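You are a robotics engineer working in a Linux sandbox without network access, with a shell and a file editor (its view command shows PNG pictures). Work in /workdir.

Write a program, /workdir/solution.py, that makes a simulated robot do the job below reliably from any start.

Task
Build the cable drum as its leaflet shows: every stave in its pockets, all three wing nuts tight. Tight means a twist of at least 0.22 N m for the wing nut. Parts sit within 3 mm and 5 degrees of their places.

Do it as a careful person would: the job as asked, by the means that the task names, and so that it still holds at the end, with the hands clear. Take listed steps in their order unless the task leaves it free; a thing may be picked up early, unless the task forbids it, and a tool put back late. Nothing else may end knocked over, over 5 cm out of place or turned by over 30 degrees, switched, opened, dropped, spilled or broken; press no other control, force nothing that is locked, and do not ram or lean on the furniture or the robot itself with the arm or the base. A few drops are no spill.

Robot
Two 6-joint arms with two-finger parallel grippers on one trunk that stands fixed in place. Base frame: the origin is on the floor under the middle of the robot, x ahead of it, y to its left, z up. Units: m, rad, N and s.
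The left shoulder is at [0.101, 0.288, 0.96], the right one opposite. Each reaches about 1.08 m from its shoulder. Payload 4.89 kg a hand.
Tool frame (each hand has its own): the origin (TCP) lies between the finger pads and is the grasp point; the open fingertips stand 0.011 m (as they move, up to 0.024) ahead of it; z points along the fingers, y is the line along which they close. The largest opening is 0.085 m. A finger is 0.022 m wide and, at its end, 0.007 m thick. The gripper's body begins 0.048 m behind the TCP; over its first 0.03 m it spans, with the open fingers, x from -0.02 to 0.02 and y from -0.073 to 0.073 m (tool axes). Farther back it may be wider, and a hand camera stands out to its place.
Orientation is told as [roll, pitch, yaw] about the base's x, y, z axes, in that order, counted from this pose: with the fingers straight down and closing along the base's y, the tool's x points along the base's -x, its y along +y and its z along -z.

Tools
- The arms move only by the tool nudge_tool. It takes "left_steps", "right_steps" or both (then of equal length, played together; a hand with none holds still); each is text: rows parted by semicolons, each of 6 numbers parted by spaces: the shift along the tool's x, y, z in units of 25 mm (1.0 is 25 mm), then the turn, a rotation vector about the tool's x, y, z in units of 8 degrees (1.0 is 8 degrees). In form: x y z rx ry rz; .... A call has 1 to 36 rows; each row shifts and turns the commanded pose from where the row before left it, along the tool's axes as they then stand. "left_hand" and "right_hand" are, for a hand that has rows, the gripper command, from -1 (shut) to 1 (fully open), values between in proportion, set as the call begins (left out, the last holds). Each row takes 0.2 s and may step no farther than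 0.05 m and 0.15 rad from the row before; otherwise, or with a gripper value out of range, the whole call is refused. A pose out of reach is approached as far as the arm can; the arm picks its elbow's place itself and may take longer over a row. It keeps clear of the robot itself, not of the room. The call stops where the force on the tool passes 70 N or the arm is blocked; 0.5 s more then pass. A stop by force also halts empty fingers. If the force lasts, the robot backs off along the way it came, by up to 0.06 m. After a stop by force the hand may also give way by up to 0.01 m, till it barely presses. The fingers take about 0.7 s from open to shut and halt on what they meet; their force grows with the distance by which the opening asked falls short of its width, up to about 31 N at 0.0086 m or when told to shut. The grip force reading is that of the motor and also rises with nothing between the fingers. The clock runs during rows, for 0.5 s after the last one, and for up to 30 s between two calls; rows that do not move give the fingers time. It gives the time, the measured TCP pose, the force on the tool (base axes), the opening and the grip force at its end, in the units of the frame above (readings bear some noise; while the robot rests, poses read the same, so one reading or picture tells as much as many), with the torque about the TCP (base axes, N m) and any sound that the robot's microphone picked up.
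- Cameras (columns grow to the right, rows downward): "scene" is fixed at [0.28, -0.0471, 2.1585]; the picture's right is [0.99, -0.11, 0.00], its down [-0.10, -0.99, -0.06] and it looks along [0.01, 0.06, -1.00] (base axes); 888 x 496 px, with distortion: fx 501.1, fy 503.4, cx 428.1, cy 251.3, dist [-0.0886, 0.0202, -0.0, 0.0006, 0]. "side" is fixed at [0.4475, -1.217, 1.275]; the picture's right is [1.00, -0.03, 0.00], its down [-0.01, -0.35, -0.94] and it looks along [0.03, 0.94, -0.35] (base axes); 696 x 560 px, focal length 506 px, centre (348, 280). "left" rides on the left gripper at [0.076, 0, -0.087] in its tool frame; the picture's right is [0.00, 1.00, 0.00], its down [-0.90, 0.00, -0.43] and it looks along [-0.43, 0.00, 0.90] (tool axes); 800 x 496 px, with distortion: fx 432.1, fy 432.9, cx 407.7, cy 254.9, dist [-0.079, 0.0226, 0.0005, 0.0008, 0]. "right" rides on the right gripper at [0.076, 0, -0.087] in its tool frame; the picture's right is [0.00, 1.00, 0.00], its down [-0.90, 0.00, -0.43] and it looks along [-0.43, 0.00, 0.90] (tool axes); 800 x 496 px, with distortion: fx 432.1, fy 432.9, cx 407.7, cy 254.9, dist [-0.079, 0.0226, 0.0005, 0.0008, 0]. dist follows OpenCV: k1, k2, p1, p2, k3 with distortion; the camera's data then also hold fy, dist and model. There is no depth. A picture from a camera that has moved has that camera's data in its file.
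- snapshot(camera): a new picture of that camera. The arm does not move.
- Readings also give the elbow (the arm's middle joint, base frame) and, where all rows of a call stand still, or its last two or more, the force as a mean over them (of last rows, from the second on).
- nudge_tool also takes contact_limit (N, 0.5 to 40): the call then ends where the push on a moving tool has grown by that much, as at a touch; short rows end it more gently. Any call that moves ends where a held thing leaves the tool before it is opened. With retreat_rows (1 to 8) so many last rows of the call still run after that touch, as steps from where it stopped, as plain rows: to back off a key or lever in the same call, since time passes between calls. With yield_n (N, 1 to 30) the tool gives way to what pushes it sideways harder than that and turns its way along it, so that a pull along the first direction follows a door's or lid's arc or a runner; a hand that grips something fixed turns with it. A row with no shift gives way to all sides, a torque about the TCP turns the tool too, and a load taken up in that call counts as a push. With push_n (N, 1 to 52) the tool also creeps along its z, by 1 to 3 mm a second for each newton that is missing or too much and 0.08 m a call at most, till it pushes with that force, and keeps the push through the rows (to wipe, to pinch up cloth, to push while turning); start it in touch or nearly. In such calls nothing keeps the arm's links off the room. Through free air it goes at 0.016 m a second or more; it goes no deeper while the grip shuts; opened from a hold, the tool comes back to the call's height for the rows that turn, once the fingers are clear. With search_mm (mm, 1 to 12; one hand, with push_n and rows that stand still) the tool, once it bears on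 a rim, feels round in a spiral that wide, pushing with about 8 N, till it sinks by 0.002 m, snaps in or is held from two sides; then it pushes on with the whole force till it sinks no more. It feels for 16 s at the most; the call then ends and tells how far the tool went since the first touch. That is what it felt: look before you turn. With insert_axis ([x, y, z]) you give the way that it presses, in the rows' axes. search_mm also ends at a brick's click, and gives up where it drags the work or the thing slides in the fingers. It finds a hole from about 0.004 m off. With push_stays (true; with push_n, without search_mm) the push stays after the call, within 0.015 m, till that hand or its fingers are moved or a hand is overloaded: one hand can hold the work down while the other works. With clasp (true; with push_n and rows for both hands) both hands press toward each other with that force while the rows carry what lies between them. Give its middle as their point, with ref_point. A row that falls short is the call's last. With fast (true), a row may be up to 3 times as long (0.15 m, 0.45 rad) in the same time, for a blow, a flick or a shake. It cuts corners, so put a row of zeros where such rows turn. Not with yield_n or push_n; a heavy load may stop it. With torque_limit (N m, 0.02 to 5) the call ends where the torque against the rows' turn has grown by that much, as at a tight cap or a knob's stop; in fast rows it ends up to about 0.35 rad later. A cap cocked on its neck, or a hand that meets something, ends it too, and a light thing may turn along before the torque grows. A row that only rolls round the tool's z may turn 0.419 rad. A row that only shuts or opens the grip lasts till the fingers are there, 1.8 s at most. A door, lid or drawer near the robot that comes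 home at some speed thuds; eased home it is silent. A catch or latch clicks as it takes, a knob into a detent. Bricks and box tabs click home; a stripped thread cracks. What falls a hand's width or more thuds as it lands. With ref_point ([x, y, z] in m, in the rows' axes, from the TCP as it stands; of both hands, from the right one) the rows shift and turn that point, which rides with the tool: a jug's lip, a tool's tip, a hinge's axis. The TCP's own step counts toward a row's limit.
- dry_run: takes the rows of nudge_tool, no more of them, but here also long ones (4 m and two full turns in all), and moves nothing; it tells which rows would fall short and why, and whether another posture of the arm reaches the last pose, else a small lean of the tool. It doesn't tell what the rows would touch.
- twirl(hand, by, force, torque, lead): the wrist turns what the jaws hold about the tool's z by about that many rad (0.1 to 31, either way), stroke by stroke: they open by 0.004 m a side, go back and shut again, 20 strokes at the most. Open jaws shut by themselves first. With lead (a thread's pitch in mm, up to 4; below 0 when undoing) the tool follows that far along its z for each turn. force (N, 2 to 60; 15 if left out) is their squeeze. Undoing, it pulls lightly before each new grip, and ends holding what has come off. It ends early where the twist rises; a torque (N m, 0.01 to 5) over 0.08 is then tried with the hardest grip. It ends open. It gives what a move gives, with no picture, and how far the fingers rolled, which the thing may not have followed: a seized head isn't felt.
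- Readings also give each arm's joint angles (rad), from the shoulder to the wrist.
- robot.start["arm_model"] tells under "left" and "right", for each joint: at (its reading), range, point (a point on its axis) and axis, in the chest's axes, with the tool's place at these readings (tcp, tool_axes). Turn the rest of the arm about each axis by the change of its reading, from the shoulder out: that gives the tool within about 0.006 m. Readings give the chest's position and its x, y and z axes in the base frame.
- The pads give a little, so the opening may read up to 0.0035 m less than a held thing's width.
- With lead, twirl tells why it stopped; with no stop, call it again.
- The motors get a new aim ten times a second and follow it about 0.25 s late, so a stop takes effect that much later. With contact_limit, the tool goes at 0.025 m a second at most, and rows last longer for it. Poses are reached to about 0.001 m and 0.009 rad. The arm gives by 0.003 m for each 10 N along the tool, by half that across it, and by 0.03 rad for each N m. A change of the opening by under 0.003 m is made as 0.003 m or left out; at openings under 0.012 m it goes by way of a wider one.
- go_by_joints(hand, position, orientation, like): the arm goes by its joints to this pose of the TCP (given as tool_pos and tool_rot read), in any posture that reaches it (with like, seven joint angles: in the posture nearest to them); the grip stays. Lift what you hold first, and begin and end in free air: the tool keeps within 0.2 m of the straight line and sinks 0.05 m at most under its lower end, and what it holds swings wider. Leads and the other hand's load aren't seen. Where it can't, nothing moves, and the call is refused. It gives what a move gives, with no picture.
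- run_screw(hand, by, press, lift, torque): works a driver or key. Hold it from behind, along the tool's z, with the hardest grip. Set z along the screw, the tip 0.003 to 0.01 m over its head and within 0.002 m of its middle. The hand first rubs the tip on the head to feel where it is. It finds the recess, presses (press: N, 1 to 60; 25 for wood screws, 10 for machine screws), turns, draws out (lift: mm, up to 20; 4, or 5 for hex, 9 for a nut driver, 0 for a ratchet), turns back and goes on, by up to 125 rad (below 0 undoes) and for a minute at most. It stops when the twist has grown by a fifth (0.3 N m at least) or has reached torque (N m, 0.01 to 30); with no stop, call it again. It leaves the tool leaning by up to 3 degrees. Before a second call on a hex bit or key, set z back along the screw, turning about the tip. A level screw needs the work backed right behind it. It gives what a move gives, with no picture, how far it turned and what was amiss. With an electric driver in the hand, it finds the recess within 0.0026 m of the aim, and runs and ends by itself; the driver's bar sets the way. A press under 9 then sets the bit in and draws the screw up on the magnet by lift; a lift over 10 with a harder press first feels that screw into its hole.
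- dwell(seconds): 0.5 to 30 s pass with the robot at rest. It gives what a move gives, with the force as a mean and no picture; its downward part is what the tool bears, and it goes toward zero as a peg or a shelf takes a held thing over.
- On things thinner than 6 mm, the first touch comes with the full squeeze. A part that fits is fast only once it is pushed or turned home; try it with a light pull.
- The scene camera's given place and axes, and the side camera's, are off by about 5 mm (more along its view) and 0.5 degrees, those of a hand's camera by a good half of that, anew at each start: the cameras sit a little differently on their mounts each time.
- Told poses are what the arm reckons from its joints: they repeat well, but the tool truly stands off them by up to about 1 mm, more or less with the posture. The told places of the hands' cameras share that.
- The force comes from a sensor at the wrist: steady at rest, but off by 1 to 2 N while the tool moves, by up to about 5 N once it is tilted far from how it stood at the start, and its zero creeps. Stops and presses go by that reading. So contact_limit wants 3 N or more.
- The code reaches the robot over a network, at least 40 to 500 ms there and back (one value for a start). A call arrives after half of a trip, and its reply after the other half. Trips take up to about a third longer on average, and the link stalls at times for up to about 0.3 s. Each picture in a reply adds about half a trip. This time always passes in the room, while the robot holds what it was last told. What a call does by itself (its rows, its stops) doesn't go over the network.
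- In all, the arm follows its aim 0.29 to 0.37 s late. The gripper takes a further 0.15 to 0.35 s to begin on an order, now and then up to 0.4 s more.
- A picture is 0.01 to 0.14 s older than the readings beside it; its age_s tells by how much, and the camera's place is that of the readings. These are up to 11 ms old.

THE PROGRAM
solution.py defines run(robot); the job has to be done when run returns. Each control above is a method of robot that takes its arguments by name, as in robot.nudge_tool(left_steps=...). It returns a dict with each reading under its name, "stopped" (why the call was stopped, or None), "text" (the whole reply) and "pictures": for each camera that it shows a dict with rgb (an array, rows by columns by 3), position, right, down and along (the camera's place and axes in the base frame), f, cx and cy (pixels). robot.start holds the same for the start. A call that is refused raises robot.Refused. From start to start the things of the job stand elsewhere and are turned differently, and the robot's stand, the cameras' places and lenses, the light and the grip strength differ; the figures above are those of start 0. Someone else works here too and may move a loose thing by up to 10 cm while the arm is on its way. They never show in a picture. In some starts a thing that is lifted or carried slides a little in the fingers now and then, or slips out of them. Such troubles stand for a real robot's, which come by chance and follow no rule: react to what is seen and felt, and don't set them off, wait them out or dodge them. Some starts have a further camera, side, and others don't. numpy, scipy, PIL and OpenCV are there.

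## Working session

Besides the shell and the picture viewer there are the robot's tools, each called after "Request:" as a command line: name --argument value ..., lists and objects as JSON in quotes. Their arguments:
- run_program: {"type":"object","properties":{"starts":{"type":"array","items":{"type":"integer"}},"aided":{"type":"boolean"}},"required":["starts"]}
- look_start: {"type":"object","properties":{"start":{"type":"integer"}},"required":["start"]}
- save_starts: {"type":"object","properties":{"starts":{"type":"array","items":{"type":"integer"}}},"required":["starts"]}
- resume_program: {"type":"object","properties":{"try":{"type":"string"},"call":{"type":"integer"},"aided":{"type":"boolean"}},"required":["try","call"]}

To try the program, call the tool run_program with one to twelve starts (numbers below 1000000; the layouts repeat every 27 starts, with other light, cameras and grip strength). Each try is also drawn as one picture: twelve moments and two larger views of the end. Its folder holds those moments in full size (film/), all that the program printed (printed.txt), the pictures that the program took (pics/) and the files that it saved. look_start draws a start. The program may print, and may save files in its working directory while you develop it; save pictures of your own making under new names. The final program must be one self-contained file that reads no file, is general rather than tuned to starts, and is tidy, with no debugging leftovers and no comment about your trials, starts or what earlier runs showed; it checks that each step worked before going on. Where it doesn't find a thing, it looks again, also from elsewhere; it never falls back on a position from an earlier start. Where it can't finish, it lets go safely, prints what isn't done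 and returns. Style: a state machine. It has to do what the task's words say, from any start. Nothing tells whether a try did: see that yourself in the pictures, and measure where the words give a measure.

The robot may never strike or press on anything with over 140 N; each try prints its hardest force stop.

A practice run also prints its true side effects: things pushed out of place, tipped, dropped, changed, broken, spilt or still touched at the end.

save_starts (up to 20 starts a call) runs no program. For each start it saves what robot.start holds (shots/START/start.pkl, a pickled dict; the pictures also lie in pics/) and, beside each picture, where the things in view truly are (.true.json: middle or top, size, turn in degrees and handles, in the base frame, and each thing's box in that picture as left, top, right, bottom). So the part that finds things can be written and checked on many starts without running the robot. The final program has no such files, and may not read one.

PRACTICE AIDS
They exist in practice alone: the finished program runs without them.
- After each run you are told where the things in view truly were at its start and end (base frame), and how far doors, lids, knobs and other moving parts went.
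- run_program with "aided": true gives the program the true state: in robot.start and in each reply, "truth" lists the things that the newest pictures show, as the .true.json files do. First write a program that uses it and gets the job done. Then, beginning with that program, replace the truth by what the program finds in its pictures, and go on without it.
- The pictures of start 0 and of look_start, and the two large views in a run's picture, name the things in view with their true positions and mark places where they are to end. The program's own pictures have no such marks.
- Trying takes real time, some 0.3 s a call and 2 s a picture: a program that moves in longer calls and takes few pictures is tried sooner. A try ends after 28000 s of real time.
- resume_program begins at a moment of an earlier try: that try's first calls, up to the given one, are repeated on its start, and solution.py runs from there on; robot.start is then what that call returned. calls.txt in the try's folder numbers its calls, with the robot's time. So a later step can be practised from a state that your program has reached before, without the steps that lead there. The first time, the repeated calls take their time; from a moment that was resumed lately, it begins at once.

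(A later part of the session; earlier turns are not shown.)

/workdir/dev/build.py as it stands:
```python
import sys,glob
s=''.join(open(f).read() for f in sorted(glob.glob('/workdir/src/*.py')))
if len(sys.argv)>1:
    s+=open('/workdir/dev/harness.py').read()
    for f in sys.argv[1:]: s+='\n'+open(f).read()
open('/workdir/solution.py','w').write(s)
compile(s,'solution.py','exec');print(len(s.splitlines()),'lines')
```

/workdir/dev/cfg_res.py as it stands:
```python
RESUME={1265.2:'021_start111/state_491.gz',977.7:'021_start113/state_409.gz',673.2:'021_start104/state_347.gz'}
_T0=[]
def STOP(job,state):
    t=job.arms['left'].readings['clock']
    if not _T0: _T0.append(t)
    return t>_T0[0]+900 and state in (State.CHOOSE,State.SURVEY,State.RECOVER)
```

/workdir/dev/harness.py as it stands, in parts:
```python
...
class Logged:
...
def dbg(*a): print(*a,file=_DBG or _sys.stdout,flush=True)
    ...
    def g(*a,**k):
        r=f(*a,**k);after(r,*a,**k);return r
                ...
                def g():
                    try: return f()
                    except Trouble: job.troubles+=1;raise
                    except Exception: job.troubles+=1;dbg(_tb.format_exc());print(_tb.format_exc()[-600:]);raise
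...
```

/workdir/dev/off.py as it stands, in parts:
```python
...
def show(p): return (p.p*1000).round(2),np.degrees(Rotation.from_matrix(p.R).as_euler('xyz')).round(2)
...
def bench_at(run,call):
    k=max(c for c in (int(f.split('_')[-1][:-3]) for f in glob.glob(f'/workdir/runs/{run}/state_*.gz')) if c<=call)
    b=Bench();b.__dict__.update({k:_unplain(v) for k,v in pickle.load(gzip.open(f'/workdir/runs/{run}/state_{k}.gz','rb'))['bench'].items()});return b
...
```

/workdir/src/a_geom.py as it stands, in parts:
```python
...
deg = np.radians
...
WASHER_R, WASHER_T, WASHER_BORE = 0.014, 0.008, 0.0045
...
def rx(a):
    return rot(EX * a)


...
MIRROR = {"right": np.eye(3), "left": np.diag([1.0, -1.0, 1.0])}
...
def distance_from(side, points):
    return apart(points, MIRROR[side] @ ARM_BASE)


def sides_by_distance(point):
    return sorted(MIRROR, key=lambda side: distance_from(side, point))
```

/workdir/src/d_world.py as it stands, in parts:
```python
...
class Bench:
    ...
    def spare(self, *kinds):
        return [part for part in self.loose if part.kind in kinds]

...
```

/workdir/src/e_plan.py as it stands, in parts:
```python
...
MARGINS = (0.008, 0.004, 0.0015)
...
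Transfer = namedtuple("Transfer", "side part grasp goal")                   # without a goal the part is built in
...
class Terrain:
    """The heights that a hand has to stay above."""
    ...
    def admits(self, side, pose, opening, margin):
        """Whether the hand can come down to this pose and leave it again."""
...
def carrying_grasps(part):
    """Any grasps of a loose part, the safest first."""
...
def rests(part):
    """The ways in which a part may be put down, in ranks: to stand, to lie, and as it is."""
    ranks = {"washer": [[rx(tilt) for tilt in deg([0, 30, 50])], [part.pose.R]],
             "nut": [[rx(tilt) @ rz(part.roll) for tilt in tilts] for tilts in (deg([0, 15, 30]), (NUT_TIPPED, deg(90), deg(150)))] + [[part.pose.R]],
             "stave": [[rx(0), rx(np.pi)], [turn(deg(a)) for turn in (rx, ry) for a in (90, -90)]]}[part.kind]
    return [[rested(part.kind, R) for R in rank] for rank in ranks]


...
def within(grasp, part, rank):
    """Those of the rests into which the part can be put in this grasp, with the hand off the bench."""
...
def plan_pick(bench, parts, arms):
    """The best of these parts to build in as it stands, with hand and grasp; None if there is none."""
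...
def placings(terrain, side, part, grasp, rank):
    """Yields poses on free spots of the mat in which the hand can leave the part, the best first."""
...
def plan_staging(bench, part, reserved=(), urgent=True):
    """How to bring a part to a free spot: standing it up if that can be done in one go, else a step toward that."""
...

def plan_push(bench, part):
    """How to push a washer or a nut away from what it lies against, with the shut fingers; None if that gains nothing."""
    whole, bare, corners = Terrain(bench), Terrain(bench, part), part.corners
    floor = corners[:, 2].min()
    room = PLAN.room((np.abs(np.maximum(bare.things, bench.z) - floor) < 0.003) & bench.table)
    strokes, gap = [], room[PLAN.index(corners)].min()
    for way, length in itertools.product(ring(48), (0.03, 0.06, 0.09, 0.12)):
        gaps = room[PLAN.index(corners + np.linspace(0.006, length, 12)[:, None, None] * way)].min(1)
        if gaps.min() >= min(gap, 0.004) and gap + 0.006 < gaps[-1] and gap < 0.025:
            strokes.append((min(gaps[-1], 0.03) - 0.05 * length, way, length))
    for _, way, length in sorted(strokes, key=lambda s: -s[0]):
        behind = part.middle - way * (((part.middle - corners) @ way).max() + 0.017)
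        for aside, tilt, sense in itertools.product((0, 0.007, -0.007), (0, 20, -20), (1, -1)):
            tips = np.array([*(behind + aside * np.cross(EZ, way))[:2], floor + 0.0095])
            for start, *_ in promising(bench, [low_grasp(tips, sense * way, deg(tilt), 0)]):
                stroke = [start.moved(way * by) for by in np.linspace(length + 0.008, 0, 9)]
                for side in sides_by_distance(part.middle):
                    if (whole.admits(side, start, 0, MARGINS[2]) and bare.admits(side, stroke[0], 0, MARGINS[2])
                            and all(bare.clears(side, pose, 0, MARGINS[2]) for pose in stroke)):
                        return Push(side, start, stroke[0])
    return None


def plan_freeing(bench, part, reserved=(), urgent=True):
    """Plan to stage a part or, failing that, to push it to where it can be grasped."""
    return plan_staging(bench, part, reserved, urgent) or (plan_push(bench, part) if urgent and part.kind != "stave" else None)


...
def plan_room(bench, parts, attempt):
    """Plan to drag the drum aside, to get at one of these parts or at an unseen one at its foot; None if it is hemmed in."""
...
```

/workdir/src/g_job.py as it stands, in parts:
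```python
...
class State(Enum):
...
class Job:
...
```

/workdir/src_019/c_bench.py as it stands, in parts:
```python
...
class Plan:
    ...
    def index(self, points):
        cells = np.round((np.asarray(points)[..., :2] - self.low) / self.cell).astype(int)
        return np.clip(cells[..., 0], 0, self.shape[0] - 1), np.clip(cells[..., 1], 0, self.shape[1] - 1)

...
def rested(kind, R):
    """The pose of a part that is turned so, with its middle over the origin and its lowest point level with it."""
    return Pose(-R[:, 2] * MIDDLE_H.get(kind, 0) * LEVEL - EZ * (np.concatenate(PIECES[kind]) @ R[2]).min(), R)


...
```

View /workdir/v/a.png

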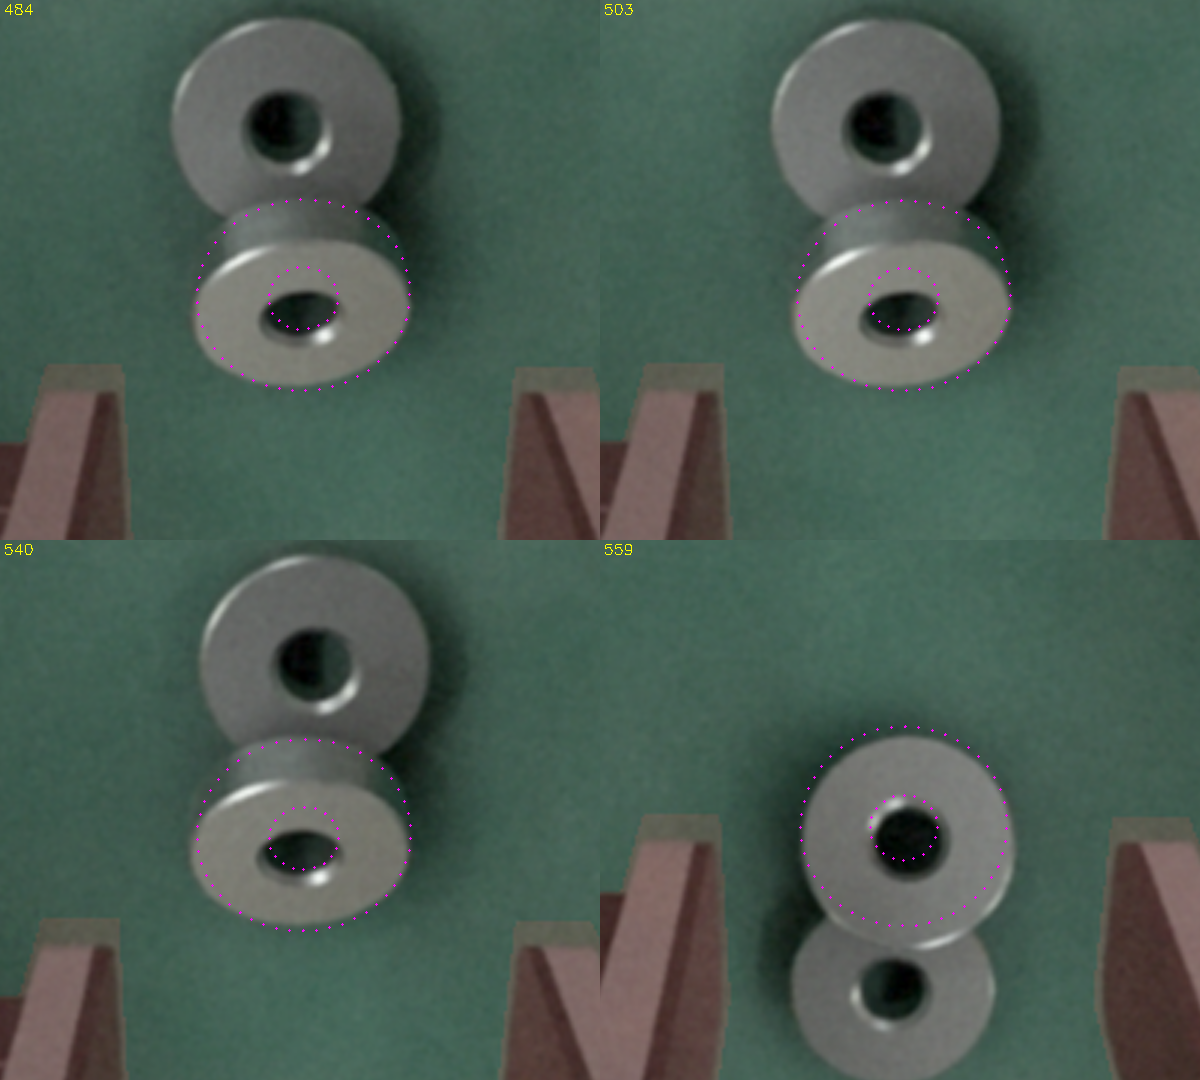

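```bash
cd /workdir; export OMP_NUM_THREADS=1; grep -c "PUSH" runs/023_*/debug.txt; grep -h "PICK.*washer.*\[ *-\?90" runs/023_*/debug.txt | cut -c1-220; python3 dev/build.py dev/cfg_res.py; python3 - <<'E'
exec(open('/workdir/dev/off.py').read())
class A: roll=0
for r,n,k in (('021_start113',409,'nut'),('021_start104',347,'washer')):
    b=bench_at(r,n);ps=b.spare(k);print(r,[show(p.pose) for p in ps])
    t0=time.time()
    print(plan_pick(b,ps,{'left':A,'right':A}),[plan_freeing(b,p) for p in ps],plan_room(b,ps,0),time.time()-t0)
E
```

```text
runs/023_start116/debug.txt:0
runs/023_start117/debug.txt:0
runs/023_start118/debug.txt:0
runs/023_start119/debug.txt:0
runs/023_start120/debug.txt:0
runs/023_start121/debug.txt:0
runs/023_start122/debug.txt:0
runs/023_start123/debug.txt:0
[407] PICK t 845.0 real 1559 left washer [747.7 243.8 753.7] [90.   0.  93.2] grasp [751.7 244.  771.1] [-180.     0.  -176.8] 0.028 goal [746.9 248.  750.5] [50.  0. 90.]
2271 lines
021_start113 [(array([781.79, 117.75, 750.92]), array([ 119.  ,    0.  , -177.18]))]
None [None] Drag(side='right', handle=array([-0.0252, -0.0436,  0.134 ]), turn=array([[-1.,  0.,  0.],
       [ 0.,  1.,  0.],
       [ 0.,  0., -1.]]), site=array([ 0.7475, -0.1358,  0.7537])) 1.4229514598846436
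021_start104 [(array([977.91, -69.37, 753.72]), array([90.  ,  0.  , 54.28]))]
None [Transfer(side='right', part=<__main__.Part object at 0x7f5bfccfbbf0>, grasp=Grasp(tool=<__main__.Pose object at 0x7f5bfcd84d70>, width=0.008, opening=0.02, slack=0.004), goal=<__main__.Pose object at 0x7f5bfcd81f10>)] Drag(side='left', handle=array([-0.0251,  0.0436,  0.134 ]), turn=array([[-0.5  , -0.866,  0.   ],
       [-0.866,  0.5  ,  0.   ],
       [ 0.   ,  0.   , -1.   ]]), site=array([0.6928, 0.0344, 0.7547])) 0.5561425685882568
```

```bash
cd /workdir; cat > dev/x_push.py <<'E'
import warnings,inspect;warnings.simplefilter('ignore')
RESUME={}
_END=[]
def STOP(job,state): return bool(_END) or job.arms['left'].readings['clock']>700 and state in (State.CHOOSE,State.SURVEY,State.RECOVER)
E
python3 - <<'E'
s=open('/workdir/src/e_plan.py').read()
f=s[s.index('def plan_push'):s.index('def plan_freeing')].replace('def plan_push','def any_push').replace(" and gap + 0.006 < gaps[-1] and gap < 0.025","").replace("min(gap, 0.004)","min(gap, 0.02)").replace("- 0.05 * length","- 0.05 * abs(length-0.06)+1e-4*np.random.random()")
open('/workdir/dev/x_push.py','a').write(f+'''
def script(job):
    b=job.bench
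    near=lambda kind:[p for p in sorted(b.spare(kind),key=lambda p:min(distance_from(h,p.middle) for h in MIRROR))]
    for kind,i in (('nut',0),('washer',0),('nut',1)):
        part=near(kind)[i];job.plan=any_push(b,part)
        dbg('!! WILL PUSH',kind,*show(part.pose),job.plan and (job.plan.end.p-job.plan.start.p))
        if job.plan: yield State.PUSH
    for rep in range(2):
        part=near('washer')[rep];here=Terrain(b,part);rank=[rested('washer',rx(deg(90)))]
        job.plan=next((Transfer(side,part,g,goal) for side in sides_by_distance(part.middle) for g in carrying_grasps(part) if within(g,part,rank) and here.admits(side,g.tool,g.opening,MARGINS[1]) for goal in placings(here,side,part,g,rank)),None)
        if not job.plan: continue
        yield State.PICK
        yield State.SURVEY
        for part in [p for p in b.spare('washer') if not p.upright]:
            here=Terrain(b,part);rank=rests(part)[1]
            job.plan=next((Transfer(side,part,g,goal) for side in sides_by_distance(part.middle) for g in carrying_grasps(part) if g.width==WASHER_T and within(g,part,rank) and here.admits(side,g.tool,g.opening,MARGINS[1]) for goal in placings(here,side,part,g,rank)),None)
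            if job.plan: yield State.PICK
        for part in [p for p in b.spare('washer') if not p.upright]:
            job.plan=plan_staging(b,part)
            if job.plan: yield State.PICK
    yield State.SURVEY
    _END.append(1);yield State.LEAVE
_G=[]
def choose(job):
    if not _G: _G.append(script(job))
    return next(_G[0],State.LEAVE)
Job.choose=choose
''')
E
python3 dev/build.py dev/x_push.py
```

```text
2320 lines
```

Request:
run_program --starts '[124,125,126]' --aided true

```text
start 124: the program ran to its end; ended at 259 s after 105 calls; force stops 0; side effects: none; picture: runs/024_start124/film.png
truly, at the start (base frame, m): bolted drum flange middle [0.882, -0.025, 0.806], turned -5.0 degrees; bushed drum flange middle [0.81, -0.355, 0.783], turned -90.0 degrees; drum stave middle [0.82, 0.163, 0.796], turned -90.0 degrees; drum stave middle [0.82, 0.235, 0.796], turned -90.0 degrees; drum stave middle [0.82, 0.307, 0.796], turned -90.0 degrees; drum stave middle [0.875, 0.163, 0.796], turned -90.0 degrees; drum stave middle [0.875, 0.235, 0.796], turned -90.0 degrees; drum stave middle [0.875, 0.307, 0.796], turned -90.0 degrees; drum stave middle [0.93, 0.163, 0.796], turned -90.0 degrees; drum stave middle [0.93, 0.235, 0.796], turned -90.0 degrees; drum stave middle [0.93, 0.307, 0.796], turned -90.0 degrees; thick washer middle [0.702, -0.024, 0.744], turned -105.0 degrees; thick washer middle [0.692, -0.097, 0.744], turned -30.0 degrees; thick washer middle [0.807, 0.407, 0.744], turned -179.0 degrees; wing nut middle [0.691, 0.128, 0.748], turned 148.0 degrees; wing nut middle [0.67, 0.243, 0.748], turned 147.0 degrees
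truly, at the end (base frame, m): bolted drum flange middle [0.882, -0.025, 0.806], turned -5.0 degrees; bushed drum flange middle [0.81, -0.355, 0.783], turned -90.0 degrees; drum stave middle [0.82, 0.163, 0.796], turned -90.0 degrees; drum stave middle [0.82, 0.235, 0.796], turned -90.0 degrees; drum stave middle [0.82, 0.307, 0.796], turned -90.0 degrees; drum stave middle [0.875, 0.163, 0.796], turned -90.0 degrees; drum stave middle [0.875, 0.235, 0.796], turned -90.0 degrees; drum stave middle [0.875, 0.307, 0.796], turned -90.0 degrees; drum stave middle [0.93, 0.163, 0.796], turned -90.0 degrees; drum stave middle [0.93, 0.235, 0.796], turned -90.0 degrees; drum stave middle [0.93, 0.307, 0.796], turned -90.0 degrees; thick washer middle [0.702, -0.024, 0.744], turned -105.0 degrees; thick washer middle [0.663, -0.148, 0.744], turned -29.0 degrees; thick washer middle [0.807, 0.407, 0.744], turned -179.0 degrees; wing nut middle [0.691, 0.128, 0.748], turned 148.0 degrees; wing nut middle [0.67, 0.243, 0.748], turned 147.0 degrees
t 258.1 real 406

start 125: the program ran to its end; ended at 284 s after 105 calls; force stops 0; side effects: none; picture: runs/024_start125/film.png
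truly, at the start (base frame, m): bolted drum flange middle [0.8, -0.023, 0.806], turned -97.0 degrees; bushed drum flange middle [0.81, -0.355, 0.783], turned -90.0 degrees; drum stave middle [0.82, 0.163, 0.796], turned -90.0 degrees; drum stave middle [0.82, 0.235, 0.796], turned -90.0 degrees; drum stave middle [0.82, 0.307, 0.796], turned -90.0 degrees; drum stave middle [0.875, 0.163, 0.796], turned -90.0 degrees; drum stave middle [0.875, 0.235, 0.796], turned -90.0 degrees; drum stave middle [0.875, 0.307, 0.796], turned -90.0 degrees; drum stave middle [0.93, 0.163, 0.796], turned -90.0 degrees; drum stave middle [0.93, 0.235, 0.796], turned -90.0 degrees; drum stave middle [0.93, 0.307, 0.796], turned -90.0 degrees; thick washer middle [0.691, 0.43, 0.744], turned -96.0 degrees; thick washer middle [0.712, 0.273, 0.744], turned -68.0 degrees; thick washer middle [0.729, 0.346, 0.744], turned 20.0 degrees; wing nut middle [0.625, -0.046, 0.748], turned 61.0 degrees; wing nut middle [0.872, 0.404, 0.748], turned -23.0 degrees
truly, at the end (base frame, m): bolted drum flange middle [0.8, -0.023, 0.806], turned -97.0 degrees; bushed drum flange middle [0.81, -0.355, 0.783], turned -90.0 degrees; drum stave middle [0.82, 0.163, 0.796], turned -90.0 degrees; drum stave middle [0.82, 0.235, 0.796], turned -90.0 degrees; drum stave middle [0.82, 0.307, 0.796], turned -90.0 degrees; drum stave middle [0.875, 0.163, 0.796], turned -90.0 degrees; drum stave middle [0.875, 0.235, 0.796], turned -90.0 degrees; drum stave middle [0.875, 0.307, 0.796], turned -90.0 degrees; drum stave middle [0.93, 0.163, 0.796], turned -90.0 degrees; drum stave middle [0.93, 0.235, 0.796], turned -90.0 degrees; drum stave middle [0.93, 0.307, 0.796], turned -90.0 degrees; thick washer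 middle [0.738, 0.46, 0.744], turned -82.0 degrees; thick washer middle [0.712, 0.273, 0.744], turned -68.0 degrees; thick washer middle [0.729, 0.346, 0.744], turned 20.0 degrees; wing nut middle [0.625, -0.046, 0.748], turned 61.0 degrees; wing nut middle [0.872, 0.404, 0.748], turned -23.0 degrees
t 283.3 real 443

start 126: the program ran to its end; ended at 244 s after 104 calls; force stops 0; side effects: none; picture: runs/024_start126/film.png
truly, at the start (base frame, m): bolted drum flange middle [0.869, -0.046, 0.806], turned 101.0 degrees; bushed drum flange middle [0.81, -0.355, 0.783], turned -90.0 degrees; drum stave middle [0.82, 0.163, 0.796], turned -90.0 degrees; drum stave middle [0.82, 0.235, 0.796], turned -90.0 degrees; drum stave middle [0.82, 0.307, 0.796], turned -90.0 degrees; drum stave middle [0.875, 0.163, 0.796], turned -90.0 degrees; drum stave middle [0.875, 0.235, 0.796], turned -90.0 degrees; drum stave middle [0.875, 0.307, 0.796], turned -90.0 degrees; drum stave middle [0.93, 0.163, 0.796], turned -90.0 degrees; drum stave middle [0.93, 0.235, 0.796], turned -90.0 degrees; drum stave middle [0.93, 0.307, 0.796], turned -90.0 degrees; thick washer middle [0.685, 0.385, 0.744], turned 157.0 degrees; thick washer middle [0.716, 0.207, 0.744], turned -92.0 degrees; thick washer middle [0.675, 0.126, 0.744], turned 143.0 degrees; wing nut middle [0.661, 0.205, 0.748], turned -48.0 degrees; wing nut middle [0.648, 0.042, 0.748], turned 151.0 degrees
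truly, at the end (base frame, m): bolted drum flange middle [0.869, -0.046, 0.806], turned 101.0 degrees; bushed drum flange middle [0.81, -0.355, 0.783], turned -90.0 degrees; drum stave middle [0.82, 0.163, 0.796], turned -90.0 degrees; drum stave middle [0.82, 0.235, 0.796], turned -90.0 degrees; drum stave middle [0.82, 0.307, 0.796], turned -90.0 degrees; drum stave middle [0.875, 0.163, 0.796], turned -90.0 degrees; drum stave middle [0.875, 0.235, 0.796], turned -90.0 degrees; drum stave middle [0.875, 0.307, 0.796], turned -90.0 degrees; drum stave middle [0.93, 0.163, 0.796], turned -90.0 degrees; drum stave middle [0.93, 0.235, 0.796], turned -90.0 degrees; drum stave middle [0.93, 0.307, 0.796], turned -90.0 degrees; thick washer middle [0.736, 0.363, 0.744], turned 149.0 degrees; thick washer middle [0.716, 0.207, 0.744], turned -92.0 degrees; thick washer middle [0.675, 0.126, 0.744], turned 143.0 degrees; wing nut middle [0.654, 0.265, 0.748], turned -72.0 degrees; wing nut middle [0.68, -0.013, 0.748], turned 147.0 degrees
t 243.9 real 399
```

```bash
cd /workdir; for r in 124 125 126; do echo == $r; grep -v "^  " runs/024_start$r/debug.txt | cut -c1-220; grep -E "feel|^ +(nut|washer) " runs/024_start$r/debug.txt | cut -c1-120 | head -0; done; grep -E "PUSH| feel|^ +(nut) " runs/024_start124/debug.txt | cut -c1-140 | head -40
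```

```text
== 124
[0] SURVEY t 0.0 real 0
!! WILL PUSH nut [680.8 431.9 747.9] [90.   0.  85.4] [0.0657 0.0176 0.    ]
[19] PUSH t 43.4 real 75 left [662.5 423.3 766.5] [-180.    0.  105.] [728.2 440.9 766.5] [-180.    0.  105.]
[26] SURVEY t 68.0 real 101
!! WILL PUSH washer [692.4 -97.5 739.3] [0. 0. 0.] [-0.034  -0.0589  0.    ]
[44] PUSH t 99.8 real 162 right [707.9 -70.6 766.5] [180.   0. -30.] [ 673.9 -129.5  766.5] [180.   0. -30.]
[50] SURVEY t 131.6 real 187
!! WILL PUSH nut [730.9 443.1 751.5] [119.    0.  105.1] [-0.0176 -0.0657  0.    ]
[66] PUSH t 157.9 real 234 left [749.5 481.6 766.5] [180.   0. -15.] [731.9 416.  766.5] [180.   0. -15.]
[71] SURVEY t 182.9 real 262
[89] SURVEY t 217.4 real 338
== 125
[0] SURVEY t 0.0 real 0
!! WILL PUSH nut [608.6  41.3 748.1] [ 90.    0.  177.5] [0.0589 0.034  0.    ]
[19] PUSH t 51.3 real 88 left [582.   36.2 766.7] [180.   0. 120.] [640.9  70.2 766.7] [180.   0. 120.]
[25] SURVEY t 79.6 real 118
!! WILL PUSH washer [691.  429.6 739.5] [0. 0. 0.] [0.0589 0.034  0.    ]
[43] PUSH t 116.0 real 178 left [664.2 414.1 766.7] [180.   0. 120.] [723.1 448.1 766.7] [180.   0. 120.]
[50] SURVEY t 146.0 real 205
!! WILL PUSH nut [662.   84.5 751.7] [ 119.     0.  -151.8] [0.0539 0.0414 0.    ]
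[66] PUSH t 176.1 real 261 left [629.6  71.  766.7] [180.    0.  127.5] [683.6 112.4 766.7] [180.    0.  127.5]
[71] SURVEY t 203.7 real 293
[89] SURVEY t 240.2 real 370
== 126
[0] SURVEY t 0.0 real 0
!! WILL PUSH nut [669.9 212.7 747.8] [ 90.    0.  -47.5] [-0.0176  0.0657  0.    ]
[19] PUSH t 44.6 real 83 left [671.8 169.4 766.4] [-180.    0. -165.] [654.2 235.1 766.4] [-180.    0. -165.]
[25] SURVEY t 69.6 real 109
!! WILL PUSH washer [684.5 384.9 739.2] [0. 0. 0.] [ 0.0628 -0.026   0.    ]
[43] PUSH t 98.3 real 165 left [655.9 396.7 766.4] [180.    0.   67.5] [718.8 370.7 766.4] [180.    0.   67.5]
[48] SURVEY t 124.1 real 186
!! WILL PUSH nut [642.1  33.  747.8] [ 90.    0.  151.3] [ 0.034  -0.0589  0.    ]
[64] PUSH t 149.7 real 232 left [628.4  74.6 766.4] [180.   0.  30.] [662.4  15.8 766.4] [180.   0.  30.]
[70] SURVEY t 174.9 real 261
[88] SURVEY t 206.3 real 330
        nut [670.6 243.3 748.1] [ 90.  -0. 148.] 
        nut [691.9 127.9 748.1] [ 90.   -0.  147.1] 
        nut [691.1 430.8 748.1] [90.   0.  85.1] 
     [18] feel True off [-0.   0.1  9.8] F [-0.4, 0.8, 1.0] w 0.02 load 
        nut [670.7 243.4 747.9] [ 90.   -0.  148.3] 
        nut [692.  127.9 747.9] [ 90.   -0.  147.2] 
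        nut [691.3 431.1 747.9] [90.   0.  85.4] 
!! WILL PUSH nut [680.8 431.9 747.9] [90.   0.  85.4] [0.0657 0.0176 0.    ]
[19] PUSH t 43.4 real 75 left [662.5 423.3 766.5] [-180.    0.  105.] [728.2 440.9 766.5] [-180.    0.  105.]
     [22] feel False off [ 0.8  0.3 -0.6] F [-0.2, -0.1, 0.4] w 0.0 load 
     [24] feel True off [-12.2  -3.3   0.2] F [0.6, 0.7, -0.1] w 0.0 load 
        nut [740.1 445.8 746.4] [119.    0.  105.1] 
        nut [670.7 242.7 747.9] [ 90.    0.  146.8] 
        nut [691.9 129.  747.9] [ 90.  -0. 148.] 
!! WILL PUSH washer [692.4 -97.5 739.3] [0. 0. 0.] [-0.034  -0.0589  0.    ]
[44] PUSH t 99.8 real 162 right [707.9 -70.6 766.5] [180.   0. -30.] [ 673.9 -129.5  766.5] [180.   0. -30.]
     [47] feel False off [ 0.  -0.1 -0.7] F [-0.3, 0.1, 0.1] w 0.0 load 
     [48] feel False off [ 0.4 -1.6  0.6] F [0.2, 0.9, -0.2] w 0.0 load 
        nut [739.8 445.5 746.4] [119.    0.  105.1] 
        nut [669.7 243.4 747.9] [ 90.    0.  146.9] 
        nut [691.3 127.9 747.9] [ 90.   0. 148.] 
!! WILL PUSH nut [730.9 443.1 751.5] [119.    0.  105.1] [-0.0176 -0.0657  0.    ]
[66] PUSH t 157.9 real 234 left [749.5 481.6 766.5] [180.   0. -15.] [731.9 416.  766.5] [180.   0. -15.]
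     [68] feel False off [ 0.2 -0.1 -0.4] F [-0.2, 0.4, 0.6] w 0.0 load 
     [69] feel False off [-0.3 -0.5  0.4] F [-0.4, 0.7, 1.0] w 0.0 load 
        nut [734.9 391.8 746.4] [119.    0.  132.3] 
        nut [670.9 242.9 747.9] [ 90.   -0.  146.5] 
        nut [692.8 128.7 747.9] [ 90.    0.  147.2] 
        nut [669.9 243.5 747.9] [ 90.    0.  147.2] 
        nut [691.8 128.1 747.9] [ 90.   -0.  147.6] 
        nut [734.4 392.2 746.4] [119.    0.  133.2] 
```

```bash
cd /workdir; python3 - <<'E'
s=open('/workdir/dev/cfg_res.py').read()
s=s.replace("return t>_T0[0]+900","return len(job.bench.washered)==3 or t>_T0[0]+500")
open('/workdir/dev/cfg_res.py','w').write(s)
E
python3 dev/build.py dev/cfg_res.py
```

```text
2271 lines
```

Request:
resume_program --try "021_start104" --call 347 --aided true

```text
start 104: the program ran to its end; ended at 742 s after 39 calls; force stops 0; side effects: none; picture: runs/025_start104/film.png
truly, at the start (base frame, m): bolted drum flange middle [0.777, -0.063, 0.806], turned -1.0 degrees; bushed drum flange middle [0.81, -0.355, 0.783], turned -90.0 degrees; drum stave middle [0.82, 0.163, 0.796], turned -90.0 degrees; drum stave middle [0.82, 0.235, 0.796], turned -90.0 degrees; drum stave middle [0.82, 0.307, 0.796], turned -90.0 degrees; drum stave middle [0.875, 0.163, 0.796], turned -90.0 degrees; drum stave middle [0.875, 0.235, 0.796], turned -90.0 degrees; drum stave middle [0.875, 0.307, 0.796], turned -90.0 degrees; drum stave middle [0.93, 0.163, 0.796], turned -90.0 degrees; drum stave middle [0.93, 0.235, 0.796], turned -90.0 degrees; drum stave middle [0.93, 0.307, 0.796], turned -90.0 degrees; thick washer middle [0.944, 0.036, 0.744], turned 62.0 degrees; thick washer middle [1.021, 0.003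, 0.744], turned -161.0 degrees; thick washer middle [0.767, 0.103, 0.744], turned -58.0 degrees; wing nut middle [0.657, 0.216, 0.748], turned -145.0 degrees; wing nut middle [0.691, 0.329, 0.748], turned -107.0 degrees
truly, at the end (base frame, m): bolted drum flange middle [0.753, 0.0, 0.806], turned 12.0 degrees; bushed drum flange middle [0.753, 0.0, 0.854], turned -108.0 degrees; drum stave middle [0.769, -0.074, 0.797], turned -168.0 degrees; drum stave middle [0.809, 0.05, 0.797], turned -48.0 degrees; drum stave middle [0.682, 0.023, 0.797], turned -108.0 degrees; drum stave middle [0.813, -0.047, 0.797], turned -128.0 degrees; drum stave middle [0.764, 0.074, 0.797], turned -8.0 degrees; drum stave middle [0.684, -0.029, 0.797], turned -67.0 degrees; drum stave middle [0.828, 0.003, 0.797], turned -87.0 degrees; drum stave middle [0.713, 0.063, 0.797], turned -148.0 degrees; drum stave middle [0.718, -0.066, 0.797], turned 152.0 degrees; thick washer middle [0.743, 0.049, 0.858], turned -177.0 degrees; thick washer middle [0.716, -0.034, 0.858], turned 109.0 degrees; thick washer middle [0.801, -0.016, 0.858], turned 134.0 degrees; wing nut middle [0.657, 0.216, 0.748], turned -145.0 degrees; wing nut middle [0.691, 0.329, 0.748], turned -107.0 degrees
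t 742.1 real 99
```

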